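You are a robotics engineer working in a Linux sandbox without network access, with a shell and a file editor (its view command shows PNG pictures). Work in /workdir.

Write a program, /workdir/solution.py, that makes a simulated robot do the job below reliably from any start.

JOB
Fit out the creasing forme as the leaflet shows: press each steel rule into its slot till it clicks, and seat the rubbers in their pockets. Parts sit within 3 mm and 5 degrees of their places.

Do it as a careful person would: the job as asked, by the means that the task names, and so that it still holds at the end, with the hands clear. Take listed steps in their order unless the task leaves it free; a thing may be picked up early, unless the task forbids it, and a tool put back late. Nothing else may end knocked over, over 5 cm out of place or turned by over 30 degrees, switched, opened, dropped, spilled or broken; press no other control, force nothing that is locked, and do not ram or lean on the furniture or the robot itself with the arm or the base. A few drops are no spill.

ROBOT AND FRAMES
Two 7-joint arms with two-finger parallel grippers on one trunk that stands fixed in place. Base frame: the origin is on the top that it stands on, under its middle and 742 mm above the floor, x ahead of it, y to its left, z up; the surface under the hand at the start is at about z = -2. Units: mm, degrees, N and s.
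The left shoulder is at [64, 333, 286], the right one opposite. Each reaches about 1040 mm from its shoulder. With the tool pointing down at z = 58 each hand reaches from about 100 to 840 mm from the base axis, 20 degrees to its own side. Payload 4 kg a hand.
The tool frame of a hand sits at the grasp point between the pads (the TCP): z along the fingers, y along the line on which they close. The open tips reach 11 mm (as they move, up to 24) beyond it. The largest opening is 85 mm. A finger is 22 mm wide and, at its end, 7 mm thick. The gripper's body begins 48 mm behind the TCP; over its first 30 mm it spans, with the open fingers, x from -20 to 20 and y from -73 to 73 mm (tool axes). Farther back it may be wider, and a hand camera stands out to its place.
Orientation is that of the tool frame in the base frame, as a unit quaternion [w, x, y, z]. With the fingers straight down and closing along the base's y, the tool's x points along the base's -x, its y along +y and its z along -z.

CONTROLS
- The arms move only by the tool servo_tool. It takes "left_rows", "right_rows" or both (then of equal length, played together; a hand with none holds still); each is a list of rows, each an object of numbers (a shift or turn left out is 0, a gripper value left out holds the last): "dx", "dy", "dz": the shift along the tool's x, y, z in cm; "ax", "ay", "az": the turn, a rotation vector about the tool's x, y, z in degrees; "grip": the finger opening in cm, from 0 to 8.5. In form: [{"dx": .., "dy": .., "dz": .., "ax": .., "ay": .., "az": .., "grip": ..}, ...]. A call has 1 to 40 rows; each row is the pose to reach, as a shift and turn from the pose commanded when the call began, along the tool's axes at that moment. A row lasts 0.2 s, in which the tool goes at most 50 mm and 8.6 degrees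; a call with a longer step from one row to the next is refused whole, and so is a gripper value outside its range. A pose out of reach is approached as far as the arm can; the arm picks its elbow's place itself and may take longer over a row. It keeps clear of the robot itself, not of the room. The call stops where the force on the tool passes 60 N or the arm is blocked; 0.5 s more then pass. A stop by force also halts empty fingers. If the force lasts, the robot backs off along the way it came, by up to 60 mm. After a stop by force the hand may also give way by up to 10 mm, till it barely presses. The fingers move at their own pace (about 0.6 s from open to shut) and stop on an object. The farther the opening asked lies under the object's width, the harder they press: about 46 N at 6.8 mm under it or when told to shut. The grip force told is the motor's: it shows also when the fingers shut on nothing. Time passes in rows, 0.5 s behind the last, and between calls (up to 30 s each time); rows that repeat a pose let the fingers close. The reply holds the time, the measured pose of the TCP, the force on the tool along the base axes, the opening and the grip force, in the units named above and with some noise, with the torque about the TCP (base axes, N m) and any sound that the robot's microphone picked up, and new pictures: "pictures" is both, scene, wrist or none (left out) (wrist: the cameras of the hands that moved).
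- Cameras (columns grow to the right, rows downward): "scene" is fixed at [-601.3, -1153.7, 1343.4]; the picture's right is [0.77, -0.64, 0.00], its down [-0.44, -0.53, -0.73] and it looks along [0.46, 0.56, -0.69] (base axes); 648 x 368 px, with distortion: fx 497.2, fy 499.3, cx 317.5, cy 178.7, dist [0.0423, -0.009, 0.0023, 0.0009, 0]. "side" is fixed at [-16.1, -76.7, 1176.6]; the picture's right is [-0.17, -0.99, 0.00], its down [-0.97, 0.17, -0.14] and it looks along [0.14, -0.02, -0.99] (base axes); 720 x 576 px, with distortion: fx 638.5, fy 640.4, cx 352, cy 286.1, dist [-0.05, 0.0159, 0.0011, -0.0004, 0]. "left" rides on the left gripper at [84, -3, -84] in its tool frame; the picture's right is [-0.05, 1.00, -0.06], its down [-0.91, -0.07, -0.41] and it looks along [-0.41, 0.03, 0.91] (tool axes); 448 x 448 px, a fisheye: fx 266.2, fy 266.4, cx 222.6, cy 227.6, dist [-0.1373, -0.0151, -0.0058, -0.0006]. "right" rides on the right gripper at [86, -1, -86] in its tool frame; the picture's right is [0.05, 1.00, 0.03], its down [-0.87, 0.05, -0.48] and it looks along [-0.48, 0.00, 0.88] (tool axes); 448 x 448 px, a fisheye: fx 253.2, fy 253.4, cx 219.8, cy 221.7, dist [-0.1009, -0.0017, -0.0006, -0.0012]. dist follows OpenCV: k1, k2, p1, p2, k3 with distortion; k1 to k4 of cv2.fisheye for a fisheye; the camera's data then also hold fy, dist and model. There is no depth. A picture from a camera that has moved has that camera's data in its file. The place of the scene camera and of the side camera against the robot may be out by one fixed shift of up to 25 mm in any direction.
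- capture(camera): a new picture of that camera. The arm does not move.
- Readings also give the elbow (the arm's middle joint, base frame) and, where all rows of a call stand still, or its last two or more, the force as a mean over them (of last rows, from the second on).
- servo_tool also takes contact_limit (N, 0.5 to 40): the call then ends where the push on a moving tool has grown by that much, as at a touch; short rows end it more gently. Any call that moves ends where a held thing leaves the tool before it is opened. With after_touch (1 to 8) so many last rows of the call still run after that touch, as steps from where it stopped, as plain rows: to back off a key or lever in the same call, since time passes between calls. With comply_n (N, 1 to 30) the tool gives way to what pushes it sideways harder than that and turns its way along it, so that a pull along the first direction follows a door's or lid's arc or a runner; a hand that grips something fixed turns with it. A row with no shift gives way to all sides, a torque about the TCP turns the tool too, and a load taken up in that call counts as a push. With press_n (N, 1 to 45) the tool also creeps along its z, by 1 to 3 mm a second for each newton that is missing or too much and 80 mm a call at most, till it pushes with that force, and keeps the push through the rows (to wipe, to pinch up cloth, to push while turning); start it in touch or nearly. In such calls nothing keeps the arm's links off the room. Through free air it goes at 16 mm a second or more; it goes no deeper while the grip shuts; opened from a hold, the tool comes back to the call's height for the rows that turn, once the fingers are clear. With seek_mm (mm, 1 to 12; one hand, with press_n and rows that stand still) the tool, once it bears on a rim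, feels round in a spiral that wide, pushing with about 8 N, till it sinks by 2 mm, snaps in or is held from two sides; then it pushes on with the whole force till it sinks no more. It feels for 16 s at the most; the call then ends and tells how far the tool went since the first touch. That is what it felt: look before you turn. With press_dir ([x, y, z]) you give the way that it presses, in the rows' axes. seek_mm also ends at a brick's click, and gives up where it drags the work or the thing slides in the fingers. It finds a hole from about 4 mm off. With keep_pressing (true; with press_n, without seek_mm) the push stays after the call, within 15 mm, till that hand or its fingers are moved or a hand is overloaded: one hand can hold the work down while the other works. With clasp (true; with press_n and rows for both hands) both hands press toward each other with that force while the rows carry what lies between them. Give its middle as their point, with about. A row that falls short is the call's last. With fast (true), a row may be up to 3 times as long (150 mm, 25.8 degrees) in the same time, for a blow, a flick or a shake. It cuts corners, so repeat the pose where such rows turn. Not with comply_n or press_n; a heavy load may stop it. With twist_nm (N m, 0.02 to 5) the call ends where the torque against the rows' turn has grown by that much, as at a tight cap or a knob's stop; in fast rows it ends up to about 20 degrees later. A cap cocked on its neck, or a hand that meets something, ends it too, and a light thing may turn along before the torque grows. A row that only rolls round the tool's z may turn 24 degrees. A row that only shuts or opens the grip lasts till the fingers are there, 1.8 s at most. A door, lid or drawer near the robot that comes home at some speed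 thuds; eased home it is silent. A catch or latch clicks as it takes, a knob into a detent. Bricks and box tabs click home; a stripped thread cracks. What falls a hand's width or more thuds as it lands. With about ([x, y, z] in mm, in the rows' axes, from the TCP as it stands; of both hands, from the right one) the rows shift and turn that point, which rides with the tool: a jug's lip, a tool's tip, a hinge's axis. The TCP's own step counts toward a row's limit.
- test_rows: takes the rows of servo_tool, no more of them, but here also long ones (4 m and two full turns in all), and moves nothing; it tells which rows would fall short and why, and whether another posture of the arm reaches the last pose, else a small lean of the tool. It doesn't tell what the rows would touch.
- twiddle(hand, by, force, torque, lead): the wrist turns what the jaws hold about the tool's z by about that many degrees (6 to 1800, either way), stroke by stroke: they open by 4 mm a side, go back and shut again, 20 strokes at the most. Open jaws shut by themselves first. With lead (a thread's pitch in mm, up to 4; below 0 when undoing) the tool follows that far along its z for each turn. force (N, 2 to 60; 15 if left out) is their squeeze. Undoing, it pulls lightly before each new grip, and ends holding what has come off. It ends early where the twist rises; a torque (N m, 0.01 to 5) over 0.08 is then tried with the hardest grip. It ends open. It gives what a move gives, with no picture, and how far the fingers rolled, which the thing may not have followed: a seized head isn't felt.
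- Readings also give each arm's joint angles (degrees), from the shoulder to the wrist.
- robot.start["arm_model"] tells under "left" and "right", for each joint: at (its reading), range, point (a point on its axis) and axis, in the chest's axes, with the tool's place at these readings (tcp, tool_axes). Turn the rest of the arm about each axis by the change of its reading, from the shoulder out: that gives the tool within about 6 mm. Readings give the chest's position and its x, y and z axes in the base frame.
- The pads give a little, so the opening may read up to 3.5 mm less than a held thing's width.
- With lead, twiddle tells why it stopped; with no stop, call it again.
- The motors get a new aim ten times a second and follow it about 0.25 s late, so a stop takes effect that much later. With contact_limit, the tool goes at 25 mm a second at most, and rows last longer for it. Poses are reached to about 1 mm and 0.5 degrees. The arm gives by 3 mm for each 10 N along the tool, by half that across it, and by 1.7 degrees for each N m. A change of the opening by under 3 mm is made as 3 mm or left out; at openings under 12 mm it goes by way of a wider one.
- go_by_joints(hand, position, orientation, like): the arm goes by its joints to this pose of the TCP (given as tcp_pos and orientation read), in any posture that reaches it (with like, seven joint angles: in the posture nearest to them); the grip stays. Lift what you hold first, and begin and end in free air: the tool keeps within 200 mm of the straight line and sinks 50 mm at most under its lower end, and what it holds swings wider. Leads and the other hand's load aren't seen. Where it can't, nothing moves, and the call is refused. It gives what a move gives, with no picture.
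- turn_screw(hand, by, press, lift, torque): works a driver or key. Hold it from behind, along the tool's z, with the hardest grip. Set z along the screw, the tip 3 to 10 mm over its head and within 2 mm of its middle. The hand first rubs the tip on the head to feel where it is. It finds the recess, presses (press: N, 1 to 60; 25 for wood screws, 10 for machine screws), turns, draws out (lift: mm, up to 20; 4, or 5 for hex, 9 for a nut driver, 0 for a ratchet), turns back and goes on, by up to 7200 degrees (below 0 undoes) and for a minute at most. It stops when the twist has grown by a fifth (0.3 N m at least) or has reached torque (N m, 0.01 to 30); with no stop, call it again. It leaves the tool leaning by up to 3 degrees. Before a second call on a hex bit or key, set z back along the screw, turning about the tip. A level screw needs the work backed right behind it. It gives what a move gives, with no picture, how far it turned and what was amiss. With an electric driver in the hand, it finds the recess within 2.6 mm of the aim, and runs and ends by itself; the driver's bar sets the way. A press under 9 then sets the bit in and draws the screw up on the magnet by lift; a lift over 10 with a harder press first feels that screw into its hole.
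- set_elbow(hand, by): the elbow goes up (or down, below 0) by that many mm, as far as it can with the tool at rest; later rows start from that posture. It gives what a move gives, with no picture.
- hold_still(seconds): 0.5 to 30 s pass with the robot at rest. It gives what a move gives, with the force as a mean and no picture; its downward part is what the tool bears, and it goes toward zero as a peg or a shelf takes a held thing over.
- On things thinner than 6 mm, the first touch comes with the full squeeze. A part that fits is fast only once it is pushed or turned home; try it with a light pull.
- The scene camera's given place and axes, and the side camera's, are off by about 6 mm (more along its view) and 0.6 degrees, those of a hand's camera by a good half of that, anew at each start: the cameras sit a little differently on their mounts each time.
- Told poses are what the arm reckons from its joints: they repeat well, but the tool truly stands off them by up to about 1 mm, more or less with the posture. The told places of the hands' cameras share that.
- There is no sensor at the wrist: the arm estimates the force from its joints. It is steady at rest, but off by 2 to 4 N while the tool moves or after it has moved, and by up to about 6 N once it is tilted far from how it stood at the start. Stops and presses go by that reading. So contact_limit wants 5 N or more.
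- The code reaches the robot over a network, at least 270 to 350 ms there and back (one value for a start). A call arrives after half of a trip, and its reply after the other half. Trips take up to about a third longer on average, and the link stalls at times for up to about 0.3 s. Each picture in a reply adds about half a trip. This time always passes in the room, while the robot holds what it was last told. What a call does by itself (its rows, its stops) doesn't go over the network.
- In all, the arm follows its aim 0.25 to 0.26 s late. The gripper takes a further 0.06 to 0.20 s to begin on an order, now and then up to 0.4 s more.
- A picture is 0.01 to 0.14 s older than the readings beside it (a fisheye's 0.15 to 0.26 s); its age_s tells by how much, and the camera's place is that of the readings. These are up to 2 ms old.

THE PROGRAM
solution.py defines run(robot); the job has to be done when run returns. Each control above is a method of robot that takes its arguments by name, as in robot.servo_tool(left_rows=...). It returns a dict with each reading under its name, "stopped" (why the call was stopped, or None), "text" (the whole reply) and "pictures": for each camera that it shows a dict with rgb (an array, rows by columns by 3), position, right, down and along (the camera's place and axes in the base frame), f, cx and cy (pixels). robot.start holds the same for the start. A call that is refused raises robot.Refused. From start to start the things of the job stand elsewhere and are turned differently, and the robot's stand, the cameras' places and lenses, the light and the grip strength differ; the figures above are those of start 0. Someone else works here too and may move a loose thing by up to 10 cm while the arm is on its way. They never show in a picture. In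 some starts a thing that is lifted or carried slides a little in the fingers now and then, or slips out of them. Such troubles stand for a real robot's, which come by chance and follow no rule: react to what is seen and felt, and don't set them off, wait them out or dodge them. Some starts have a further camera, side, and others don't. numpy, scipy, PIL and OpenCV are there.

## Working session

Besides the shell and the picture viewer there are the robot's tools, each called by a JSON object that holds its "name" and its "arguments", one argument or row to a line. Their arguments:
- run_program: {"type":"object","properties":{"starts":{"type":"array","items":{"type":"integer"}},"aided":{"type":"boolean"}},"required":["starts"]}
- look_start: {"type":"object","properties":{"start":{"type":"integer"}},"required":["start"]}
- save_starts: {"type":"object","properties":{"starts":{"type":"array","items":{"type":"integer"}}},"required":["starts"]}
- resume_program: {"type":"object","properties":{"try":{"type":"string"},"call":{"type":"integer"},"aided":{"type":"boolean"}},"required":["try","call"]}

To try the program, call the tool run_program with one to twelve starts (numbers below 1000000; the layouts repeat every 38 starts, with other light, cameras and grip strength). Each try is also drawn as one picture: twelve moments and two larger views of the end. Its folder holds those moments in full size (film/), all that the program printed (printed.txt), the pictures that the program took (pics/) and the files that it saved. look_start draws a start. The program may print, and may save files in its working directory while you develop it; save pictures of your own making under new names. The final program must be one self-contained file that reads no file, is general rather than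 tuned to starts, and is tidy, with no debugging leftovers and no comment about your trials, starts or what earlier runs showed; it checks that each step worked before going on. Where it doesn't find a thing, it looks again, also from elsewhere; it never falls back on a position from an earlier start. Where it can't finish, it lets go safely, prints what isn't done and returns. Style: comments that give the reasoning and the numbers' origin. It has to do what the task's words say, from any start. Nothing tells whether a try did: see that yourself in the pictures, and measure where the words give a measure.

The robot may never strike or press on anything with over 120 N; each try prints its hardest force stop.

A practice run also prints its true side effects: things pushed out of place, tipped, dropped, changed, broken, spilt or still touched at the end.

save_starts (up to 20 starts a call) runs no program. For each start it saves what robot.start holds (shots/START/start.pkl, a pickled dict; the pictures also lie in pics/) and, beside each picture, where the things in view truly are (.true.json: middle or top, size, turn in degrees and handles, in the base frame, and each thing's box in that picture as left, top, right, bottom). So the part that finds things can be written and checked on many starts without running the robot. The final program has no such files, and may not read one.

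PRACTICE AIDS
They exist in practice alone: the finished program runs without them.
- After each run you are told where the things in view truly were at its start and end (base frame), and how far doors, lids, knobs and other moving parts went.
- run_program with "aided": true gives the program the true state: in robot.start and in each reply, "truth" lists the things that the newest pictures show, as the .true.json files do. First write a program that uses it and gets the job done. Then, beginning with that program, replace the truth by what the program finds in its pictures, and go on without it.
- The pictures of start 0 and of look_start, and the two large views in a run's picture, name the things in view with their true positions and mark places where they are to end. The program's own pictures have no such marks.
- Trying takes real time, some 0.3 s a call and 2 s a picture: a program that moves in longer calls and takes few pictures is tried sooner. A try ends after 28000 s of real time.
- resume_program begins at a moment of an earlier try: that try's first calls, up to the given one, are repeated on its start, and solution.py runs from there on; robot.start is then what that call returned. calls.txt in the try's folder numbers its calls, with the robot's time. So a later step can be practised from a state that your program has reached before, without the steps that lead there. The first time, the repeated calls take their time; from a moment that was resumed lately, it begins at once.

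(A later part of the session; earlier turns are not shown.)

```bash
cd /workdir && cat src/d_kin.py src/e_arm.py dbg.py
```

```text
# ---------------------------------------------------------------- the arms

# Link lengths and joint ranges as robot.start["arm_model"] gives them. The right arm is the
# mirror image of the left, so one set of formulae serves both.
SHOULDER = np.array([60.0, 330.0, 285.5])
UPPER_ARM, FOREARM, WRIST_TO_TCP = 420.8, 314.3, 309.4
SHOULDER_OFFSET, ELBOW_OFFSET = 11.8, -12.8
JOINT_MAX = np.array([175.0, 126, 175, 145, 175, 117, 175])
JOINT_MIN = np.array([-175.0, -126, -175, 2, -175, -117, -175])
MIRROR = {"left": np.eye(3), "right": np.diag([1.0, -1.0, 1.0])}
OTHER = {"left": "right", "right": "left"}
FINGERS_DOWN = np.diag([1.0, -1.0, -1.0])


def tool_axes(yaw, pitch=0.0, roll=0.0):
    """Fingers down with the camera's side facing yaw; pitch leans the wrist away from it."""
    return about_z(yaw) @ FINGERS_DOWN @ turn([roll, 0, 0]) @ turn([0, pitch, 0])


def tip_reach(opening):
    """How far the tips lie beyond the TCP: a 57 mm swing link gives the stated 24 and 11 mm."""
    return 57 * np.sqrt(1 - (opening / 114 - 0.103) ** 2) - 32.7


def tips_at(point, yaw, pitch=0.0, roll=0.0, opening=0.0):
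    """The tool pose that brings the fingers' ends down to a point; a leaning one dips a corner."""
    corner = -11 * np.sign(pitch)
    middle = corner * min(1.0, abs(pitch) / 40) ** 2  # of the lowest 8 mm of the pad
    axes = tool_axes(yaw, pitch, roll)
    lift = (middle - corner) * np.sin(np.radians(pitch))
    return point + lift * UP - axes @ [middle, 0, tip_reach(opening)], axes


def joint_turns(axis, angles):
    """Rotation matrices about y (1) or z (2) for an array of angles."""
    i, j = (axis + 1) % 3, (axis + 2) % 3
    out = np.zeros(np.shape(angles) + (3, 3))
    out[..., axis, axis] = 1
    out[..., i, i] = out[..., j, j] = np.cos(np.radians(angles))
    out[..., j, i] = np.sin(np.radians(angles))
    out[..., i, j] = -out[..., j, i]
    return out


def forward(side, joints):
    """Elbow, wrist, TCP and tool axes for rows of joint angles."""
    q = np.moveaxis(np.asarray(joints, float), -1, 0)
    upper = joint_turns(2, -q[0]) @ joint_turns(1, q[1])
    fore = upper @ joint_turns(2, q[2]) @ joint_turns(1, q[3])
    tool = fore @ joint_turns(2, q[4]) @ joint_turns(1, q[5]) @ joint_turns(2, q[6] + 180)
    elbow = SHOULDER + upper @ [0, SHOULDER_OFFSET, UPPER_ARM]
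    wrist = elbow + fore @ [0, ELBOW_OFFSET, FOREARM]
    tcp = wrist + WRIST_TO_TCP * tool[..., 2]
    mirror = MIRROR[side]
    return elbow @ mirror, wrist @ mirror, tcp @ mirror, mirror @ tool @ mirror


def aim(frames, direction, sign):
    """The turns about z and then y that bring the z of frames onto a direction."""
    x, y, z = np.einsum("nij,ni->jn", frames, direction)
    swing = np.degrees(np.arctan2(sign * y, sign * x))
    bend = sign * np.degrees(np.arctan2(np.hypot(x, y), z))
    return swing, bend, frames @ joint_turns(2, swing) @ joint_turns(1, bend)


# Every posture is an elbow swivel (0 is straight up) with a choice of shoulder and wrist side.
SWIVEL, SHOULDER_SIDE, WRIST_SIDE = np.array(list(itertools.product(
    (-65, -50, -35, -22, -10, 10, 22, 35, 50, 65), (1, -1), (1, -1))), float).T


def postures(side, position, axes):
    """Joint angles for a tool pose, one row for each posture; ranges aren't checked here."""
    mirror = MIRROR[side]
    tool = np.broadcast_to(mirror @ axes @ mirror, (len(SWIVEL), 3, 3))
    goal = (position - WRIST_TO_TCP * axes[:, 2]) @ mirror - SHOULDER
    swivel = np.radians(SWIVEL)[:, None]
    span = np.broadcast_to(goal, (len(SWIVEL), 3))
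    for _ in range(3):  # The links' small sideways offsets are taken up by iteration.
        length = norm(span)[:, None]
        way = span / length
        across = np.cross(UP, way)
        across /= norm(across)[:, None] + 1e-9
        cos = np.clip((UPPER_ARM ** 2 + length ** 2 - FOREARM ** 2) / (2 * UPPER_ARM * length), -1, 1)
        out = np.cos(swivel) * np.cross(way, across) + np.sin(swivel) * across
        elbow = UPPER_ARM * (cos * way + np.sqrt(1 - cos ** 2) * out)
        q1, q2, upper = aim(np.broadcast_to(np.eye(3), tool.shape), elbow, SHOULDER_SIDE)
        q3, q4, fore = aim(upper, span - elbow, 1)
        span = goal - SHOULDER_OFFSET * upper[..., 1] - ELBOW_OFFSET * fore[..., 1]
    q5, q6, hand = aim(fore, tool[..., 2], WRIST_SIDE)
    q7 = aim(hand, tool[..., 0], -1)[0]
    return np.stack([-q1, q2, q3, q4, q5, q6, q7], -1)


def joint_room(joints):
    """Degrees left to each joint's nearer end; a nearly straight elbow counts as at its end."""
    return np.minimum(JOINT_MAX - joints, joints - JOINT_MIN - [0, 0, 0, 12, 0, 0, 0])


# The robot's fixed parts, measured in its pictures: both arm columns with their shoulders and
# foot plates, and the camera mast's foot, bracket and pole.
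FIXTURES = [Rod([0, 0, -40], [0, 0, 30], 57), Box([-5, 0, 80], np.eye(3), [170, 56, 70]),
            Rod([5, 0, 110], [-175, 0, 950], 22)]
for column_y in (330, -330):
    FIXTURES += [Rod([60, column_y, -40], [60, column_y, 200], 47),
                 Box([60, column_y, -10], np.eye(3), [100, 100, 24])]
SHOULDERS = {side: Rod((SHOULDER - 35 * UP) @ mirror, SHOULDER @ mirror, 66)
             for side, mirror in MIRROR.items()}
PARKED = np.array([-76.0, 12, 0, 66, 0, 102, 0])  # swung out to its own side, the hand 450 mm up


def finger_balls(opening):
    """Balls (x, y, z, radius in the tool frame) that fill out the ends of both fingers."""
    half, tip = opening / 2, tip_reach(opening)
    balls = [(x, half + 3.5, tip - 3, 3.5) for x in (-8.5, -3, 3, 8.5)]
    balls += [(x, half + 7, tip - back, 7) for x in (-4.5, 4.5) for back in (14, 24, 34)]
    return np.array([(x, sign * y, z, r) for x, y, z, r in balls for sign in (1, -1)])


def hand_balls(opening):
    """The same for finger links, palm, wrist and the two cameras on it."""
    half, tip = opening / 2, tip_reach(opening)
    pairs = [(0, half + 7, tip - 28, 12), (0, half + 20, tip - 55, 18), (0, 44 + half / 4, -57, 18),
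             (0, 47, -85, 18), (0, 18, -68, 20), (55, 22, -160, 24)]
    balls = [(x, sign * y, z, r) for x, y, z, r in pairs for sign in (1, -1)]
    balls += [(0, 0, -112, 42), (0, 0, -155, 46), (0, 0, -205, 45), (0, 0, -260, 48),
              (0, 0, -WRIST_TO_TCP, 56), (90, 0, -96, 26), (58, 0, -108, 16)]
    return np.array(balls)


def body(side, joints):
    """An arm as an obstacle to the other one."""
    elbow, wrist, tcp, _ = forward(side, joints)
    return [SHOULDERS[side], Rod(SHOULDER @ MIRROR[side], elbow, 55),
            Rod(elbow, wrist, 55), Rod(wrist, tcp + 0.25 * (wrist - tcp), 105)]


def clearance(balls, position, axes, obstacles):
    """Least distance from balls that ride on a tool pose (or rows of poses) to obstacles."""
    centres = np.asarray(position)[..., None, :] + balls[:, :3] @ np.swapaxes(axes, -1, -2)
    return np.min([(thing.distance(centres) - balls[:, 3]).min(-1) for thing in obstacles], 0)


class Arm:
    """One arm with its hand and camera. Its owner supplies the room's obstacles."""

    def __init__(self, robot, side, cell):
        self.robot, self.side, self.cell = robot, side, cell
        self.mount = np.zeros(6)
        self.forme = None  # the forme as this arm reckons it, once its camera is calibrated
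        self.aim = None
        self.parked = False
        self.clicked = False  # set by any click heard in this arm's replies
        self.note(robot.start)

    def note(self, reply):
        """Takes in the readings. The aim is kept only while the tool really stands there."""
        w, x, y, z = reply[self.side + "_orientation"]
        self.position = np.array(reply[self.side + "_tcp_pos"])
        self.axes = Rotation.from_quat([x, y, z, w]).as_matrix()
        self.joints = np.array(reply[self.side + "_joint angles"])
        self.force = np.array(reply[self.side + "_ft_force"])
        self.opening = max(reply[self.side + "_finger_gap"], 0.0)
        # The motor also shows its force when the fingers are shut on nothing.
        self.holds = reply[self.side + "_grip_force"] > 5 and self.opening > 1
        self.clicked |= any(sound in str(reply.get("heard")) for sound in ("snap", "click"))
        if self.aim is None or reply["stopped"] or not self.is_at(*self.aim, 1.0, 0.5):
            self.aim = self.position, self.axes
        debug_reply(self, reply)
        return reply

    def is_at(self, position, axes, mm, degrees):
        return norm(self.position - position) < mm and norm(turn_of(self.axes.T @ axes)) < degrees

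    def play(self, rows, **options):
        return self.note(self.robot.servo_tool(**{self.side + "_rows": rows}, **options))

    def move(self, position, axes=None, step=20.0, **options):
        """Goes straight to a pose, by step mm in each row."""
        start, start_axes = self.aim
        axes = start_axes if axes is None else axes
        shift, swing = (position - start) @ start_axes, turn_of(start_axes.T @ axes)
        count = int(np.clip(np.ceil(max(norm(shift) / step, norm(swing) / 6)), 1, 40))
        whole = np.r_[shift / 10, swing]
        rows = [dict(zip(("dx", "dy", "dz", "ax", "ay", "az"), (whole * k / count).tolist()))
                for k in range(1, count + 1)]
        self.aim, self.parked = (np.array(position, float), axes), False
        return self.play(rows, **options)

    def settle(self, position, axes, step=20.0, **options):
        """Goes straight to a pose and makes sure of it: falling short isn't told as a stop."""
        for _ in range(3):
            if self.move(position, axes, step, **options)["stopped"]:
                raise Trouble("the hand met something on its way")
            if self.is_at(position, axes, 1.0, 0.5):
                return
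        if not self.is_at(position, axes, 2.0, 1.2):
            raise Trouble("the arm falls short of a pose")

    def grip(self, opening):
        self.play([{"grip": float(np.clip(opening / 10, 0, 8.5))}] * 2)

    def touch(self, position, axes=None):
        """Creeps towards a pose, and tells whether something was met on the way."""
        return bool(self.move(position, axes, 1.0, contact_limit=6)["stopped"])

    def pushing(self, force):
        """The options of a call that pushes straight down, however the tool leans."""
        return {"press_n": force, "press_dir": (-self.axes[2]).tolist()}

    def press(self, force, **options):
        self.aim = None
        self.play([{}] * 5, **self.pushing(force), **options)

    def bear(self, force):
        """Shifts the motors' aim so that the tool bears straight down with about this force.

        The arm gives by 0.2 mm/N sideways and 0.4 mm/N or more upwards, but not squarely: a plain
        push also leans on the slot's wall with a quarter of its force, which jams a rule.
        """
        shift = (self.force - force * UP) * [0.2, 0.2, 0.4] @ self.axes / 10
        self.aim = None
        self.play([dict(zip(("dx", "dy", "dz"), (shift * k / 3).tolist())) for k in (1, 2, 3, 3, 3)])

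    def ease(self):
        """A push leaves the motors' aim deep under the tool; the next move would start from there."""
        self.press(3)

    def back_off(self):
        """Takes the fingertips straight up, well over all that lies on the bench."""
        self.aim = self.position, self.axes
        self.move(np.r_[self.position[:2], max(self.position[2], self.cell.low_things().top + 75)], step=10)

    def look(self):
        reply = self.robot.capture(camera=self.side)
        debug_picture(self, reply)
        return View(reply["pictures"][self.side], self.screens()).correct(self.mount)

    def screens(self):
        """Fingers and palm, as far as they stand in the way of the hand's own camera."""
        tip, half = tip_reach(self.opening), self.opening / 2
        parts = [((0, sign * (half + 7), tip - 30), (23, 15, 60)) for sign in (1, -1)]
        parts += [((0, 0, tip - 85), (40, 150, 90))]
        return [Box(self.position + self.axes @ centre, self.axes, size) for centre, size in parts]

    def room_around(self, joints, balls, room):
        """Least distance of this arm, at rows of joint angles, from the robot and the room."""
        elbow, wrist, tcp, axes = forward(self.side, joints)
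        hand = clearance(balls, tcp, axes, room + FIXTURES + [SHOULDERS[self.side]])
        shoulder = SHOULDER @ MIRROR[self.side]
        links = np.stack([shoulder + t * (elbow - shoulder) for t in (0.4, 0.6, 0.8, 1.0)]
                         + [elbow + t * (wrist - elbow) for t in (0.25, 0.5, 0.75)])
        arm = np.min([thing.distance(links) for thing in room + FIXTURES[:3]], (0, 1)) - 65
        return np.minimum(hand, arm)

    def posture_for(self, positions, axes, opening):
        """The easiest posture that serves all positions: (cost, joints at the first) or None."""
        joints = np.array([postures(self.side, position, axes) for position in positions])
        slack = joint_room(joints).min(0)
        usable = (slack.min(1) > 2) & (np.ptp(joints, axis=0).max(1) < 75)
        if not usable.any():
            return None
        joints, slack = joints[:, usable], slack[usable]
        room = self.cell.tall_things() + body(OTHER[self.side], PARKED)
        free = self.room_around(joints, hand_balls(opening), room).min(0)
        cost = (np.maximum(0, 1 - slack / [25, 15, 25, 10, 25, 15, 25]) ** 2).sum(1) * 3
        cost += 6 * np.maximum(0, 1 - free / 35) ** 2 + (SWIVEL[usable] / 70) ** 2
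        # A straight shoulder or wrist makes the joints spin for a small move of the tool.
        cost += np.maximum(0, 1 - abs(joints[..., [1, 5]]).min(0) / 18).sum(1) * 2
        cost += (abs(joints[0] - self.joints) / ([300] * 6 + [600])).max(1) + abs(joints[0, :, 2]) / 300
        cost[free < 4] = np.inf
        best = cost.argmin()
        return (cost[best], joints[0, best]) if np.isfinite(cost[best]) else None

    def go_easiest(self, choices, hover=0.0):
        """Goes over the easiest of several (cost, position, axes), and tells which pose that is."""
        best = np.inf, None, None
        for cost, position, axes in sorted(choices, key=lambda choice: choice[0]):
            found = cost < best[0] and self.posture_for([position + hover * UP, position], axes, self.opening)
            if found and cost + found[0] < best[0]:
                best = cost + found[0], found[1], (position, axes)
        if best[1] is None:
            raise Trouble("a place is out of reach")
        self.travel(best[1])
        return best[2]

    def route(self, goal):
        """Joint angles to pass through so that hand and load stay clear of everything."""
        tip = tip_reach(self.opening)
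        balls = np.vstack([hand_balls(self.opening), [(x, 0, tip + 4, 18) for x in (-35, 0, 35)]])
        other = self.cell.arms[OTHER[self.side]]
        room = self.cell.tall_things() + [self.cell.low_things()] + body(other.side, other.joints)

        def free(corners):
            path = np.vstack([np.linspace(a, b, int(abs(b - a).max() / 3) + 2)
                              for a, b in zip(corners, corners[1:])])
            return self.room_around(path, balls, room).min()

        def raised(joints, share):
            """Part of the way to an upright upper arm with the hand hanging high."""
            high = joints * [1, 0, 1, 0, 1, 0, 1] + [0, 0, 0, 80, 0, 95 * np.sign(joints[5]), 0]
            return joints + share * (high - joints)
        wanted = min(20, self.room_around(np.array([self.joints, goal]), balls, room).min() - 3)
        chance = np.random.default_rng(0)
        for scatter in [0] + [25] * 12:
            for first, second in sorted(itertools.product((0, 0.06, 0.2, 0.5, 1), repeat=2), key=sum):
                detour = chance.normal(0, scatter, (2, 7))
                vias = np.array([raised(self.joints, first), raised(goal, second)]) + detour
                corners = [self.joints, *np.clip(vias, JOINT_MIN, JOINT_MAX), goal]
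                if free(corners) >= wanted:
                    debug("route", first, second, scatter, wanted)
                    return corners
        raise Trouble("no clear way for the arm")

    def travel(self, goal):
        """Goes to a posture by the joints, in legs on which the tool keeps near a straight line."""
        corners = self.route(goal)
        self.parked = False
        for start, end in zip(corners, corners[1:]):
            if abs(end - start).max() > 1:
                self.leg(start, end)

    def leg(self, start, end):
        """One stretch of a route, halved while it curves or while the robot won't take it."""
        _, _, path, axes = forward(self.side, np.linspace(start, end, 13))
        off_line = Rod(path[0], path[-1] + 1e-3, 0).distance(path).max()
        if off_line < 90 and path[:, 2].min() > min(path[0, 2], path[-1, 2]) - 30:
            try:
                return self.go_by_joints(path[-1], axes[-1], end)
            except self.robot.Refused:
                debug("REFUSED", path[-1], start, end)
                if abs(end - start).max() < 15:  # so short a way is the same by the tool's rows
                    return self.settle(path[-1], axes[-1], 15)
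        self.leg(start, (start + end) / 2)
        self.leg((start + end) / 2, end)

    def go_by_joints(self, position, axes, joints):
        x, y, z, w = Rotation.from_matrix(axes).as_quat().tolist()
        reply = self.robot.go_by_joints(hand=self.side, position=position.tolist(),
                                        orientation=[w, x, y, z], like=joints.tolist())
        self.aim = position, axes
        if self.note(reply)["stopped"] or not self.is_at(position, axes, 8, 4):
            raise Trouble("the arm was stopped on its way")
        if abs(self.joints - joints).max() > 25: debug("OTHER POSTURE", joints, self.joints)
import pickle as _pk, time as _time, inspect as _insp, sys as _sys
np.set_printoptions(precision=2,suppress=True,linewidth=200)
_PICS=[];_N=[-2]
import builtins as _b,os as _os
_LOG=None if _os.environ.get('OFFLINE') else open('log.txt','w')
def _log(*a): _b.print(*a,file=_LOG,flush=True)
def print(*a):
    _log(*(('!!',) if _LOG else ()),*a)
    if _LOG: _b.print(*a)
def debug(*a): _log('#',*a)
def _who():
    f=_sys._getframe(2);o=[]
    while f and len(o)<3:
        if f.f_code.co_name not in('note','play','look','<module>','run','<listcomp>','_run_code','_run_module_as_main'): o.append(f.f_code.co_name)
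        f=f.f_back
    return '<'.join(o)
def debug_reply(arm,r):
    _N[0]+=1
    _log(' ',_N[0],r['clock'],arm.side[0],_who(),arm.position,'y%.1f t%.0f'%(yaw_of(arm.axes[:,0]),np.degrees(np.arccos(min(1,-arm.axes[2,2])))),'g',arm.opening,round(r[arm.side+'_grip_force']),'F',np.round(r[arm.side+'_ft_force']).astype(int),(r['stopped'] or '')[:70],r.get('heard') or '')
def debug_picture(arm,r):
    _N[0]+=1
    p=dict(r['pictures'][arm.side]);p['rgb']=cv2.imencode('.png',p['rgb'])[1];T=r.get('truth')
    _PICS.append(dict(screens=[_bx(b) for b in arm.screens()],side=arm.side,pic=p,mount=arm.mount.copy(),who=_who(),position=arm.position,axes=arm.axes,opening=arm.opening,forme=None if arm.forme is None else arm.forme.pose,truth=T,call=_N[0]))
    s=''
    for t in T or []:
        d=(np.array(t['centre'])-arm.position)@arm.axes
        if norm(d-[0,0,24])<30: s+=' HELD %s %s yaw %.0f tilt %s'%(t['name'][:5],d,wrap(t['yaw']-yaw_of(arm.axes[:,0]),90),t['tilt'])
    _log(' ',_N[0],'picture',len(_PICS)-1,_who(),s)
def debug_dump(robot): _pk.dump(dict(pics=_PICS,start=robot.start),open('log.pkl','wb'))
_STATES={}
def _bx(b): return (b.centre,b.axes,b.size,b.kind)
def _state(c): return dict(arms={s:(a.mount,a.forme and a.forme.pose,a.parked) for s,a in c.arms.items()},forme=c.forme.pose,leaflet=[_bx(b) for b in c.leaflet],sighted=[(_bx(b),v) for b,v in c.sighted.items()],emptied=set(c.emptied),filled={k:_bx(b) for k,b in c.filled.items()})
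def debug_state(c): _STATES[_N[0]]=_state(c);_log('# STATE',_N[0])
def debug_dump(robot): _pk.dump(dict(pics=_PICS,start=robot.start,states=_STATES),open('log.pkl','wb'))
def debug_restore(c,S):
    for s,(m,f,p) in S['arms'].items(): a=c.arms[s];a.mount=m;a.forme=None if f is None else Forme(f);a.parked=bool(abs(a.joints-PARKED).max()<10)
    c.forme=Forme(S['forme']);c.leaflet=[Box(*b) for b in S['leaflet']];c.sighted={Box(*b):v for b,v in S['sighted']};c.emptied=set(S['emptied']);c.filled={k:Box(*b) for k,b in S['filled'].items()}
```

```bash
cd /workdir && cat src/g_plan.py src/h_job.py; cat x6.py
```

```text
# ---------------------------------------------------------------- choosing a grip

HOVER = 60.0  # lifts a part's foot well over all that lies on the bench


class Grip:
    """One way to hold a part, coming from the side that a roll by `quarter` degrees brings up.

    At a yaw of 90 or 270 degrees the hand takes the part by its ends.
    """

    def __init__(self, part, quarter, yaw, pitch, roll, shift, slack):
        self.kind, self.size, self.quarter, self.yaw, self.pitch = part.kind, part.size, quarter, yaw, pitch
        side = Box(np.zeros(3), np.eye(3), part.size).rolled(quarter)
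        self.width, breadth = side.size[[0, 1] if yaw % 180 else [1, 0]]
        self.opening = self.width + slack
        self.serves_seat = quarter == 0 or part.kind in RUBBERS
        self.pinch = quarter % 180 != 0  # of a flat rule's edges, which is done by touch
        # The tips stay 3 mm over the board when the part is home; a tumbled rubber needs half of that.
        sunk = (SLOT_DEPTH if part.kind in RULES else POCKET_DEPTH) / SIZE[part.kind][2]
        self.depth = 0 if self.pinch else part.size[2] * (1 - sunk) - (3 if abs(part.axes[2, 2]) > 0.7 else 1.5)
        point = (side.size[2] / 2 - self.depth) * UP + shift * heading(yaw)
        # A rolled hand rights the part between its pads as it lifts it.
        self.picking, self.holding = (tuple(side.axes @ value for value in tips_at(point, yaw, pitch, lean, self.width))
                                      for lean in (roll, 0))
        shares = np.linspace(-0.475, 0.475, 20)
        face = (shares[:, None, None] * breadth * heading(yaw) + shares[:, None] * side.size[2] * UP) @ side.axes.T
        x, _, z = np.moveaxis((face - self.holding[0]) @ self.holding[1], -1, 0)
        area = np.mean((abs(x) < 11) & (z < tip_reach(self.width) + 2 * self.pinch)) * breadth * side.size[2]
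        area *= 5 if self.pinch else 1  # sharp edges bite into the pads
        # Little of the pads on the part is a weak hold, a lean towards the camera spoils its view,
        # and a roll twists the part where it stands.
        self.cost = ((120 / area if area > 18 else np.inf) + max(pitch / 18, -pitch / 9) + abs(shift) / 8
                     + abs(roll) / (2 if part.kind in RULES else 4) + 18 / slack)

    def pose(self, part, picking=False):
        """The tool's pose for a pose of the part."""
        position, axes = self.picking if picking else self.holding
        return part.centre + part.axes @ position, part.axes @ axes

    def part_in(self, arm):
        """The part's pose where an arm holds it."""
        axes = arm.axes @ self.holding[1].T
        return Box(arm.position - axes @ self.holding[0], axes, self.size, self.kind)


def crowding(pose, opening, neighbours):
    """A cost for how near fingers and hand come to other things; endless if they would touch."""
    fingers = clearance(finger_balls(opening), *pose, neighbours)
    hand = fingers > 0.3 and clearance(hand_balls(opening), *pose, neighbours)
    return np.inf if hand < 2 else max(0.0, 2.5 - fingers) * 1.5 + max(0.0, 1 - hand / 8)


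def ways_to_grip(part):
    """Rows of quarter, yaw, pitch, roll, shift along the pads, and slack of the opening."""
    pitches, length = (0, 10, 20, 30, 45, -10, -20, -30), part.size[0]
    if part.kind in RUBBERS:
        # A rubber on its side is righted on its way: the hand leans one way first, then the other.
        quarters = [quarter for quarter in (0, 180) if part.rolled(quarter).axes[2, 2] > -0.3]
        shifts = (length / 2 - 3) * np.array([0, 0.5, -0.5, 1, -1])
        return [*itertools.product(quarters, (0, 180), (*pitches, 60), (0, 10, -10, 20, -20), shifts, (12, 6)),
                *itertools.product(quarters, (90, 270), (*pitches, 60, 70), [0], (0, 3, -3, 6, -6, 10, -10), (12, 6))]
    quarter = max((0, 90, 180, 270), key=lambda angle: part.rolled(angle).axes[2, 2])
    if quarter % 180 == 0:
        return itertools.product([quarter], (0, 180), pitches, (0, 3, -3, 6, -6, 9, -9, 13, -13), [0], [12])
    # A flat rule is pinched by its ends or near one of them, which leaves its middle to the other
    # hand. The hand leans, since level fingertips tend to ride up onto the rule; their corners don't.
    end = length / 2 + 11 - min(20, 0.28 * length)
    by_ends = (90, 270) if length < 72 else ()
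    return [*itertools.product([quarter], (0, 180), (12, -12, 22), [0], (end, -end), (10, 6)),
            *itertools.product([quarter], by_ends, (12, -12, 22), [0], (4, -4, 10, -10), (10, 6))]


def grips_for(part, ways, neighbours):
    """The grips for which there is room where the part is, as (cost, grip), cheapest first."""
    grips = [grip for grip in (Grip(part, *way) for way in ways) if np.isfinite(grip.cost)]
    rated = [(grip.cost + crowding(grip.pose(part, True), grip.opening, neighbours), grip) for grip in grips]
    return sorted((choice for choice in rated if np.isfinite(choice[0])), key=lambda choice: choice[0])


def reach_for(arm, pose, opening):
    """(Cost, joints) to hover over a pose and go down to it, or None."""
    return arm.posture_for([pose[0] + HOVER * UP, pose[0]], pose[1], opening)


def easiest_seat(cell, arm, grip):
    """For a part in this grip: (cost, joints over the seat, seat, half turn or none), or None."""
    choices = []
    for seat in cell.free_seats(grip.kind):
        home = arm.forme.seated(grip.kind, seat)
        # A loose part on the forme is taken first, so it is the one in the hand by then.
        neighbours = [box for box in cell.neighbours(home) if box not in cell.things(grip.kind)]
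        for flip in (0, 180):
            pose = grip.pose(home.moved(0, flip).rolled(grip.quarter))
            cost = crowding(pose, grip.width + 5, neighbours)
            found = np.isfinite(cost) and reach_for(arm, pose, grip.opening)
            if found:
                choices.append((cost + found[0], found[1], seat, flip))
    return min(choices, key=lambda choice: choice[0], default=None)


def plan_pick(cell, part, penalty):
    """The easiest (cost, arm, grip, joints over the part) that leads on to a free seat, or None."""
    best = None
    grips = grips_for(part, ways_to_grip(part), cell.neighbours(part))
    for (cost, grip), arm in itertools.product(grips, cell.ready_arms()):
        bound = best[0] - 0.5 if best else np.inf
        cost += 0.5 * arm.parked + penalty(part, arm, grip)
        pick = cost < bound and reach_for(arm, grip.pose(part, True), grip.opening)
        put = pick and cost + pick[0] < bound and (easiest_seat(cell, arm, grip) if grip.serves_seat else [0])
        if put and cost + pick[0] + put[0] < bound + 0.5:
            best = cost + pick[0] + put[0], arm, grip, pick[1]
    return best


def plan_hand_over(cell, giver, held, taker):
    """The taker's grip on a rule, the giver's joints, and the taker's 12 cm short of the rule."""
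    rule, best = held.part_in(giver), (np.inf, None, None, None)
    ways = itertools.product([0], (0, 180), (0, 30), [0], (0, 7, -7), (26, 12))
    fingers_and_palm, tried = giver.screens(), set()
    for cost, grip in grips_for(rule, ways, fingers_and_palm):
        seat = (grip.yaw, grip.pitch) not in tried and easiest_seat(cell, taker, grip)
        tried.add((grip.yaw, grip.pitch))
        position, axes = grip.pose(rule)
        offset, turned = (position - giver.position) @ giver.axes, giver.axes.T @ axes
        # Both hands reach these low places between the shoulders in many directions.
        for axes, place in itertools.product(Rotation.random(300, random_state=0).as_matrix() if seat else [],
                                             np.array([[300, 0, 130], [380, 0, 170], [330, 0, 260]])):
            if max(axes[2, 2], (axes @ turned)[2, 2]) > 0.2:
                continue
            at, other = place + axes @ offset, axes @ turned
            gives = giver.posture_for([place, place - 100 * axes[:, 2]], axes, held.opening)
            takes = gives and taker.posture_for([at - 120 * other[:, 2], at], other, grip.opening)
            total = cost + seat[0] + gives[0] + takes[0] + place[2] / 100 if takes else np.inf
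            if total < best[0] and taker.room_around(takes[1], hand_balls(14), body(giver.side, gives[1])) > 0:
                best = total, grip, gives[1], takes[1]
    debug("HAND-OVER", best[0], best[1] and (best[1].yaw, best[1].pitch, best[1].holding[0]), best[2:])
    if best[1] is None:
        raise Trouble("the hands find no way to pass a rule")
    return best[1:]


def plan_drag(cell, part):
    """The shift that takes a part into the open soonest, if possible without leaving its support."""
    lying, neighbours = part.resting(), cell.neighbours(part)
    foot = np.r_[part.centre[:2], 2 * part.centre[2] - part.top]
    rim = [(x, y, 0) for x in np.linspace(-0.5, 0.5, 9) for y in (-0.5, 0, 0.5)]
    rim = foot + 3 * UP + (rim * lying.size) @ lying.axes.T * [1, 1, 0]
    walls = [box for box in neighbours if box.top > foot[2] + 3] + cell.leaflet
    choices = []
    for yaw, length in itertools.product(range(0, 360, 30), (20, 35, 55, 85, 120)):
        shift = length * heading(part.yaw + yaw)
        path = rim + np.linspace(0, shift, length // 2)[:, None]
        room = np.min([wall.distance(path) for wall in walls], (0, 2))
        blocked = room.min() < min(room[0], 2) - 1
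        falls = min(box.distance(foot + shift) for box in neighbours) > 4
        nearer = norm(foot - cell.forme.origin) - norm(foot + shift - cell.forme.origin)
        choices.append((20 * blocked + 2 * falls + length / 60 - min(room[-1], 25) / 4 - nearer / 100, shift))
    return min(choices, key=lambda choice: choice[0])[1]


# ---------------------------------------------------------------- the job

TRIES = 10  # for one part; after a slip it may take several to drag it clear and right it


class Job:
    def __init__(self, robot):
        self.robot, self.cell = robot, Cell(robot)
        self.arm = None  # the one that last dealt with the present part
        self.tried = []  # every pick so far: (the part's place, arm, grip)

    def tries_at(self, part):
        return [(arm, grip) for place, arm, grip in self.tried if norm(place - part.centre) < 8]

    def penalty(self, part, arm, grip):
        """Steers away from what has failed with a part that is still at the same place."""
        return sum((old_arm is arm) * (0.5 + (old.yaw == grip.yaw) + 0.5 * (old.pitch == grip.pitch))
                   for old_arm, old in self.tries_at(part))

    def take(self, offer, arm, grip, joints):
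        """Looks at a part once more from right above it, grips it and lifts it."""
        cell, self.arm = self.cell, arm
        debug("PLAN", grip.kind, arm.side, offer.part.centre, offer.part.axes[2], grip.quarter, grip.yaw, grip.pitch, grip.picking[0], grip.opening)
        found_here_again = bool(self.tries_at(offer.part))
        self.tried.append((offer.part.centre, arm, grip))
        cell.make_room_for(arm)
        arm.grip(grip.opening)
        arm.travel(joints)
        # Should anything go amiss from here on, the thing has to be found anew.
        del cell.sighted[offer.thing]
        known = offer.thing.moved((arm.forme.table - cell.forme.table) * UP)
        seen = refit(arm.look(), known, cell.screens(arm.forme)) or (found_here_again and known)
        if not seen:
            raise Trouble("a part isn't where it was")
        part = racked_rules(seen)[offer.slot[1]] if offer.slot else seen
        position, axes = grip.pose(part, True)
        out = UP - axes[2, 1] * axes[:, 1]  # upwards in the plane of the pads
        arm.settle(position + (grip.depth + 8) * out, axes, contact_limit=10)
        on_support = grip.pinch and arm.touch(position - 6 * out, axes)
        if not grip.pinch:
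            arm.settle(position, axes, 3, contact_limit=10)
        if offer.slot:
            cell.emptied.add(offer.slot)
        arm.grip(grip.width - 4.5)  # on a rule's faces this is the hardest grip
        if not arm.holds or abs(arm.opening - grip.width) > 2.5:
            raise Trouble("the fingers missed a part")
        if offer.slot:
            cell.record(arm, seen)
        if on_support:  # then the tips span the rule's thickness, whatever the camera said
            position = position + ((arm.position - position) @ out + part.size[1]) * out
        # The pads centre the part; along them it stays as the hand happened to stand.
        error = (arm.position - position) @ axes * [1, 0, 1]
        grip.holding = grip.holding[0] + grip.holding[1] @ error, grip.holding[1]
        for height, step in ((14, 3), (HOVER, 10)):
            if arm.move(position + height * UP, axes, step)["stopped"] or not arm.holds:
                raise Trouble("a part slipped as it was lifted")

    def hand_over(self, giver, held):
        """Passes a rule that was picked up flat or upside down to the other hand, by its top edge."""
        taker = self.cell.arms[OTHER[giver.side]]
        if not taker.forme:
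            raise Trouble("it takes both hands to right a rule")
        grip, gives, takes = plan_hand_over(self.cell, giver, held, taker)
        taker.grip(grip.opening)
        giver.travel(gives)
        taker.travel(takes)
        position, axes = grip.pose(held.part_in(giver))
        waiting = taker.position
        try:
            taker.settle(position - 25 * axes[:, 2], axes, contact_limit=10)
            taker.settle(position, axes, 3, contact_limit=10)
            taker.grip(0)
        finally:
            if not taker.holds:
                taker.move(waiting)
                self.cell.make_room_for(giver)
        if not taker.holds:
            raise Trouble("the other hand missed a rule")
        self.arm = taker
        giver.grip(held.opening)
        giver.move(giver.position - 100 * giver.axes[:, 2], step=10)
        self.cell.make_room_for(taker)
        return taker, grip

    def press_home(self, arm):
        """Pushes on a rule, no harder than it takes to click."""
        for force in (18, 28, 36, 42, 47, 51, 54, 54):  # at 60 N the robot stops by itself
            if not arm.clicked:
                arm.bear(force)
        arm.ease()
        arm.bear(3)

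    def put(self, arm, grip):
        """Carries a part to the easiest free seat, feels it in and presses it home."""
        cell, kind = self.cell, grip.kind
        found = arm.holds and easiest_seat(cell, arm, grip)
        if not found:
            raise Trouble("a part can't be brought to a seat")
        _, joints, seat, flip = found
        arm.travel(joints)
        # The arm's own error changes with its posture, so the forme is measured again from here.
        forme = arm.forme.fitted(arm.look(), [0.4, 0.4, 0.01, 0.1, 1e-4], (2, 1.5), cell.filled)
        home = forme.seated(kind, seat)
        debug("SEAT", seat, home.centre - arm.forme.seated(kind, seat).centre)
        position, axes = grip.pose(home.moved(0, flip).rolled(grip.quarter))
        depth = forme.scale * (SLOT_DEPTH if kind in RULES else POCKET_DEPTH)
        arm.settle(position + (depth + 6) * UP, axes, contact_limit=10)
        arm.clicked = False
        arm.touch(position - 3 * UP, axes)
        # A part may have slid down in the fingers, so sinking also tells that it has gone in.
        first = proud = arm.position[2] - position[2]
        for width in (4, 8):
            if arm.holds and proud > 0.45 * depth and first - proud < 0.5 * depth:
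                arm.press(12, seek_mm=width)
                proud = arm.position[2] - position[2]
        debug("SHORT", kind, first, proud, (arm.position - position) @ axes)
        entered = proud < 0.7 * depth or first - proud > 0.5 * depth
        if not arm.holds or kind in RULES and not entered:
            raise Trouble("a part didn't get into its seat")
        if kind in RULES:
            self.press_home(arm)
        else:
            arm.press(12)
            arm.ease()
        arm.grip(grip.width + (12 if kind in RULES else 5))
        arm.move(arm.position + 15 * UP, step=4)
        arm.move(position + HOVER * UP, axes, 10)
        if kind in RULES and not arm.clicked:
            self.press_on_edge(arm, home.moved(0, flip), grip)
        if kind in RULES and not arm.clicked:
            cell.record(arm, home.rolled(180))
            raise Trouble("a rule doesn't click, so it is taken to be upside down")
        if not entered:
            raise Trouble("a rubber wasn't felt to sink into its pocket")
        cell.filled[seat] = home

    def press_on_edge(self, arm, rule, grip):
        """A rule may slide up between the pads under the push; one finger's end on it can't slip."""
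        arm.grip(0)
        top = np.r_[rule.centre[:2], rule.top]
        position, axes = tips_at(top + 3 * rule.axes[:, 1], rule.yaw + grip.yaw, grip.pitch)
        arm.settle(position + 12 * UP, axes, contact_limit=10)
        if arm.touch(position - 4 * UP, axes):
            self.press_home(arm)
        arm.move(position + HOVER * UP, axes, 10)

    def drag(self, part):
        """Draws a loose part that no grip fits into the open, under the shut fingertips."""
        cell, neighbours = self.cell, self.cell.neighbours(part)
        shift, lying = plan_drag(cell, part), part.resting()
        debug("DRAG", part.centre, part.axes[2], shift)
        top = part.centre + UP / max(abs(lying.axes[2]) / lying.size * 2)
        top += 4 * (part.kind == "long") * part.axes[:, 2]  # beside the notch
        poses = [(pitch / 10, tips_at(top, part.yaw + yaw, pitch)) for yaw in range(0, 360, 45) for pitch in (0, 20, 45)]
        choices = [(cost + crowding((position + UP, axes), 0, neighbours), position, axes)
                   for cost, (position, axes) in poses]
        arms = [arm for arm in cell.ready_arms(top)
                if any(np.isfinite(choice[0]) and reach_for(arm, choice[1:], 0) for choice in choices)]
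        if not arms:
            raise Trouble("a part is out of reach")
        arm = self.arm = arms[0]
        cell.make_room_for(arm)
        arm.grip(0)
        position, axes = arm.go_easiest(choices, HOVER)
        del cell.sighted[part]
        arm.settle(position + 12 * UP, axes, contact_limit=10)
        if arm.touch(position - 10 * UP, axes):
            # The part lags a little behind the fingers.
            arm.move(arm.position + 1.15 * shift, axes, 3, contact_limit=18, **arm.pushing(6))
            arm.ease()
        arm.back_off()
        cell.search(part.kind, arm.position)

    def fit_one(self, kind):
        cell = self.cell
        debug_state(cell)
        offers = cell.offers(kind)
        # What has fallen goes first, as it may cover a seat or be in the way at a rack.
        offers = [offer for offer in offers if kind in RULES and not offer.slot
                  or cell.forme.boxes()[0].is_under(offer.part.centre)] or offers
        plans = [(plan_pick(cell, offer.part, self.penalty), offer) for offer in offers]
        plans = [(plan, offer) for plan, offer in plans if plan]
        if not plans:
            if offers[0].slot:
                raise Trouble("no hand can take a rule from its rack")
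            return self.drag(offers[0].part)
        # The most awkward part goes while it has the most seats to choose from.
        (_, arm, grip, joints), offer = max(plans, key=lambda choice: choice[0][0] - 3 * choice[0][1].parked)
        self.take(offer, arm, grip, joints)
        if not grip.serves_seat:
            arm, grip = self.hand_over(arm, grip)
        self.put(arm, grip)

    def let_go(self):
        """Sets down whatever a hand still holds, and takes the hands clear of the work."""
        for arm in self.cell.arms.values():
            if arm.parked:
                continue
            if arm.holds:
                arm.move(np.r_[arm.position[:2], self.cell.forme.table], step=3, contact_limit=6)
                arm.grip(arm.opening + 8)
            arm.back_off()

    def fill_a_seat(self, kind):
        """Fits one part of a kind. After a setback, the part is looked for and tried again."""
        cell, done = self.cell, len(self.cell.filled)
        for _ in range(TRIES):
            if not cell.offers(kind):
                cell.search(kind)
            if not cell.offers(kind):
                raise Trouble(f"a {NAME[kind]} can't be found")
            self.arm = None
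            try:
                self.fit_one(kind)
            except (Trouble, self.robot.Refused) as trouble:
                print(f"Setback with a {NAME[kind]}: {trouble}")
                near = self.arm and self.arm.position + 25 * self.arm.axes[:, 2]
                self.let_go()
                cell.search(kind, near)
            if len(cell.filled) > done:
                return
        raise Trouble(f"too many setbacks with a {NAME[kind]}")

    def fit_all(self):
        """The leaflet's steps in their order; rubbers aren't clicked in, so they are measured."""
        cell = self.cell
        cell.survey()
        for _ in range(len(SEATS) + 4):
            kinds = [kind for kind in RULES + RUBBERS if cell.free_seats(kind)]
            if not kinds:
                return
            cell.search(kinds[0])
            while cell.free_seats(kinds[0]):
                self.fill_a_seat(kinds[0])
            if kinds[0] in RUBBERS:
                cell.inspect_rubbers()


def run(robot):
  try:  # debug
    job = Job(robot)
    try:
        job.fit_all()
    except (Trouble, robot.Refused) as trouble:
        print(f"Stopped: {trouble}.")
        job.let_go()
    left = [f"{len(job.cell.free_seats(kind))} x {NAME[kind]}" for kind in SEATS if job.cell.free_seats(kind)]
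    print("Not done: " + ", ".join(left) if left else "All rules are clicked in and all rubbers seated.")
  finally: debug_dump(robot)  # debug
_put=Job.put;_fill=Job.fill_a_seat;_last=[None];TRIES=6
def _test_put(self,arm,grip):
    key=len(self.cell.filled)
    if key!=_last[0]:
        _last[0]=key;rng=np.random.default_rng(int(abs(self.cell.forme.yaw*10))+key)
        goal=easiest_seat(self.cell,arm,grip)[1];C=arm.route(goal);t=rng.uniform(0.03,1)
        n=[abs(b-a).max() for a,b in zip(C,C[1:])];left=t*sum(n)
        for a,b,k in zip(C,C[1:],n):
            if k>1 and left>0: arm.leg(a,a+(b-a)*min(1,left/k))
            left-=k
        arm.grip(arm.opening+10)
        raise Trouble('TEST drop')
    _put(self,arm,grip);debug('TEST ok',grip.kind)
def _test_fill(self,kind):
    try: _fill(self,kind)
    except Trouble as e:
        debug('TEST FAILED',kind,e);c=self.cell;self.let_go()
        if kind in RULES:
            for b in [b for b in c.sighted if b.kind==kind]: del c.sighted[b]
        for s in c.free_seats(kind): c.filled[s]=Box([0,0,-999],np.eye(3),[1,1,1])
Job.put=_test_put;Job.fill_a_seat=_test_fill
def print(*a): _log('!!',*a)
```

```bash
cd /workdir && ls; ls runs | tail -40; cat lg.py sm.py t_edge.py off.py
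```

```text
__pycache__
base.py
build.sh
cases.pkl
dbg.py
e1.py
e2.py
e2lib.py
e3.py
e4.py
e5.py
ed.py
layouts.pkl
lg.py
lib.py
m1.py
m10.py
m2.py
m3.py
m4.py
m5.py
m6.py
m7.py
m8.py
m9.py
mk_layouts.py
mkcases.py
mkstate.py
off.py
ov.py
pics
pre.py
runs
shots
sm.py
solution.py
src
src_v1
start0
state.py
t_edge.py
t_fit.py
t_flat.py
t_ho.py
t_kin.py
t_leaf.py
t_leaf2.py
t_out.py
t_pinch.py
t_plan.py
t_spot.py
t_things.py
v
v1.py
v2.py
v3.py
v4.py
vc.py
vp.py
x1.py
x2.py
x3.py
x4.py
x5.py
x6.py
xb.sh
004_start1
005_start1
006_start1
007_start1
008_start1
009_start2
009_start4
010_start10
010_start19
010_start20
010_start23
010_start26
010_start5
011_start3
011_start5
012_start3
013_start3
014_start3
015_start3
016_start3
017_start3
018_start10
018_start18
018_start2
018_start4
018_start5
018_start7
019_start10
020_start10
021_start5
022_start10
023_start1
023_start6
023_start8
023_start9
import sys,re
# lg.py run from to [filter]
r=sys.argv[1];a,b=int(sys.argv[2]),int(sys.argv[3]);flt=sys.argv[4] if sys.argv[4:] else None;n=0
for l in open(f'runs/{r}/log.txt'):
    m=re.match(r'\s+(-?\d+) ',l)
    if m: n=int(m.group(1))
    if not a<=n<=b or l.startswith('# route 0 0 0') or l.startswith('# STATE'): continue
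    if flt and not re.search(flt,l): continue
    l=re.sub(r'\s+',' ',l).replace('[ ','[').replace(' ]',']').replace('<fit_one','').replace('<do_step','').replace('<fill_a_seat','').replace('<fit_all','')
    l=re.sub(r'stopped( in row \d+)? \(\w+ hand\):','STOP',l);l=re.sub(r'STOP the force on the tool changed.*','TOUCH',l)
    if m: l=re.sub(r'^ (\d+) [\d.]+ ',r'\1 ',l)
    elif flt: l='%d %s'%(n,l)
    print(l.strip()[:150])
import sys,re
# one-line history of setbacks
AB={'TEST drop':'DROP','a part slipped as it was lifted':'slip','the fingers missed a part':'miss','the other hand missed a rule':'homiss',"a part isn't where it was":'notthere','the hand met something on its way':'met',"a rule doesn't click, so it is taken to be upside down":'noclick','the arm was stopped on its way':'stopped',"a part didn't get into its seat":'noseat',"a rubber wasn't felt to sink into its pocket":'nosink'}
for r in sys.argv[1:]:
    n=0;o=[]
    for l in open(f'runs/{r}/log.txt'):
        m=re.match(r'\s+(-?\d+) ',l)
        if m: n=int(m.group(1))
        if l.startswith('!!'):
            m=re.match(r'!! Setback with a (\w+) \w+: (.*)',l)
            if m: s=AB.get(m.group(2),m.group(2));o.append(('\n  %s '%m.group(1) if s=='DROP' else '')+'%d:%s'%(n,s))
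            else: o.append('%d:%s'%(n,l[3:].strip()))
        elif l.startswith('# TEST'): o.append('%d:%s'%(n,l[7:].strip()[:50]))
        elif re.match('# (DRAG|REFUSED|OTHER)',l): o.append('%d:%s'%(n,l.split()[1].lower()))
    print(r,' '.join(o))
from off import *
import off
off.debug=off.debug_reply=lambda *a:None
C=cases();ims=[]
S=pickle.load(open('runs/021_start5/log.pkl','rb'))['start']
class R: start=S
for k,c in C.items():
    if c['kind'] not in RULES or (sys.argv[1:] and k[0][:3] not in sys.argv[1:]): continue
    if 'missed' in c['why'] and k not in [('023_1',818),('023_1',865),('023_9',976),('023_9',1220),('023_8',1370),('023_8',1267),('023_6',2200),('023_1',949)]: continue
    cell=Cell(R);debug_restore(cell,c['state']);V=cviews(c);spot=cspot(c)
    known=[o.part for kk in RULES for o in cell.offers(kk) if o.slot and not ('slipped' in c['why'] and norm((o.part.centre-spot)[:2])<15)]+[b for b in cell.filled.values() if b.kind in RULES]
    a,s,b,g=fallen_rule(V,c['f'],c['kind'],spot,known)
    print(k,c['kind'],c['why'][:12],'flat %.2f d%.0f z%.1f'%(s,norm((a.centre-spot)[:2]),a.top-c['f'].table),'| edge %.2f d%.0f z%.1f p%.0f'%(g,norm((b.centre-spot)[:2]),b.top-c['f'].table,np.degrees(b.axes[2,0])))
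    v=V[1];im=bgr(v.rgb)
    if s>.33: draw_box(im,v,Box(a.centre,a.axes,a.size+[4,0,4]),(0,255,255))
    if g>.25: draw_box(im,v,Box(b.centre,b.axes,b.size+[4,0,4]),(0,0,255))
    ims.append(label(im[80:280,124:324].copy(),'%s:%d %.2f %.2f'%(k[0][4:],k[1],s,g)))
cv2.imwrite('v/a.png',mont(ims,8))
import os,glob
os.environ['OFFLINE']='1'
exec(open('src/a_geom.py').read());exec(open('dbg.py').read())
for _f in sorted(glob.glob('src/[b-z]*.py')): exec(compile(open(_f).read(),_f,'exec'))
from lib import start,truth,mont,pickle
import time,sys
def load(r):
    L=pickle.load(open(f'runs/{r}/log.pkl','rb'))
    for p in L['pics']:
        if p['pic']['rgb'].ndim<3: p['pic']['rgb']=cv2.imdecode(p['pic']['rgb'],1)
        p['view']=View(p['pic'],[Box(*b) for b in p.get('screens',[])]).correct(p['mount'])
    return L
def bgr(a): return np.nan_to_num(a).clip(0,255).astype(np.uint8)[...,::-1].copy()
def label(im,s,c=(0,255,255)): cv2.putText(im,str(s),(3,14),0,.5,c,1);return im
def draw_box(im,v,b,c=(0,255,255),z=1,o=(0,0)):
    for k in range(3):
        for s in itertools.product((-1,1),repeat=2):
            t=np.linspace(-1,1,12);P=np.zeros((12,3));P[:,k]=t;P[:,(k+1)%3]=s[0];P[:,(k+2)%3]=s[1]
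            px=v.pixels(b.centre+(P*b.size/2)@b.axes.T);px=px[px[:,0]>-900]
            if len(px)>1: cv2.polylines(im,[np.int32(((px-o+.5)*z-.5)*16)],False,c,1,cv2.LINE_AA,4)
def cal(r):
    L=load(r);out={}
    for side in MIRROR:
        P=[p for p in L['pics'] if p['side']==side]
        if not P: continue
        if P[-1]['forme'] is not None: out[side]=P[-1]['mount'],Forme(P[-1]['forme'])
        else:
            V=[View(p['pic']) for p in P]
            f=max([(len(f.measure(v,1.5)[0]),k,f) for k,v in enumerate(V) for f in [spot_forme(v)] if f])[2]
            out[side]=calibrate(V,f,8)
    for p in L['pics']:
        p['view']=View(p['pic'],[Box(*b) for b in p.get('screens',[])]).correct(out[p['side']][0]);p['f']=out[p['side']][1]
    return L
def kind_of(t):
    n=t['name']
    for k in RULES:
        if n.startswith(k): return k
    if n.startswith('ej'): return 'red' if max(t['size'])>43 else 'green'
def true_parts(T,s):
    out=[]
    for t in T:
        k=kind_of(t)
        if k: out.append(Box(t['centre'],about_z(t['yaw']+(90 if k in('long','red') else 0)),s*np.array(SIZE[k]),k))
    return out
def true_racks(parts,f):
    out=[];s=f.scale
    P=[p for p in parts if p.kind=='long']
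    if len(P)==4: out.append(Box(np.r_[np.mean([p.centre for p in P],0)[:2],f.table+8*s],P[0].axes,s*np.array(RACK_SIZE['long rack']),'long rack'))
    P=[p for p in parts if p.kind=='medium'];Q=[p for p in parts if p.kind=='short']
    if len(P)==4 and Q:
        c=np.mean([p.centre for p in P],0);ax=P[0].axes
        if (Q[0].centre-c)@ax[:,0]>0: ax=about_z(180)@ax
        out.append(Box(np.r_[(c-36*s*ax[:,0])[:2],f.table+8*s],ax,s*np.array(RACK_SIZE['mixed rack']),'mixed rack'))
    return out
def cases():
    C=pickle.load(open('cases.pkl','rb'))
    for c in C.values():
        for p in c['pics']:
            if p['pic']['rgb'].ndim<3: p['pic']['rgb']=cv2.imdecode(p['pic']['rgb'],1)
        c['f']=Forme(c['pics'][0]['forme'])
    return C
def cviews(c): return [View(p['pic'],[Box(*b) for b in p['screens']]).correct(p['mount']) for p in c['pics']]
def cspot(c):
    p=c['pics'][0];return p['position']+p['axes']@(np.array([84,0,-84])+(220 if c['kind'] in RULES else 200)*np.array([-0.26,0,0.97]))
```

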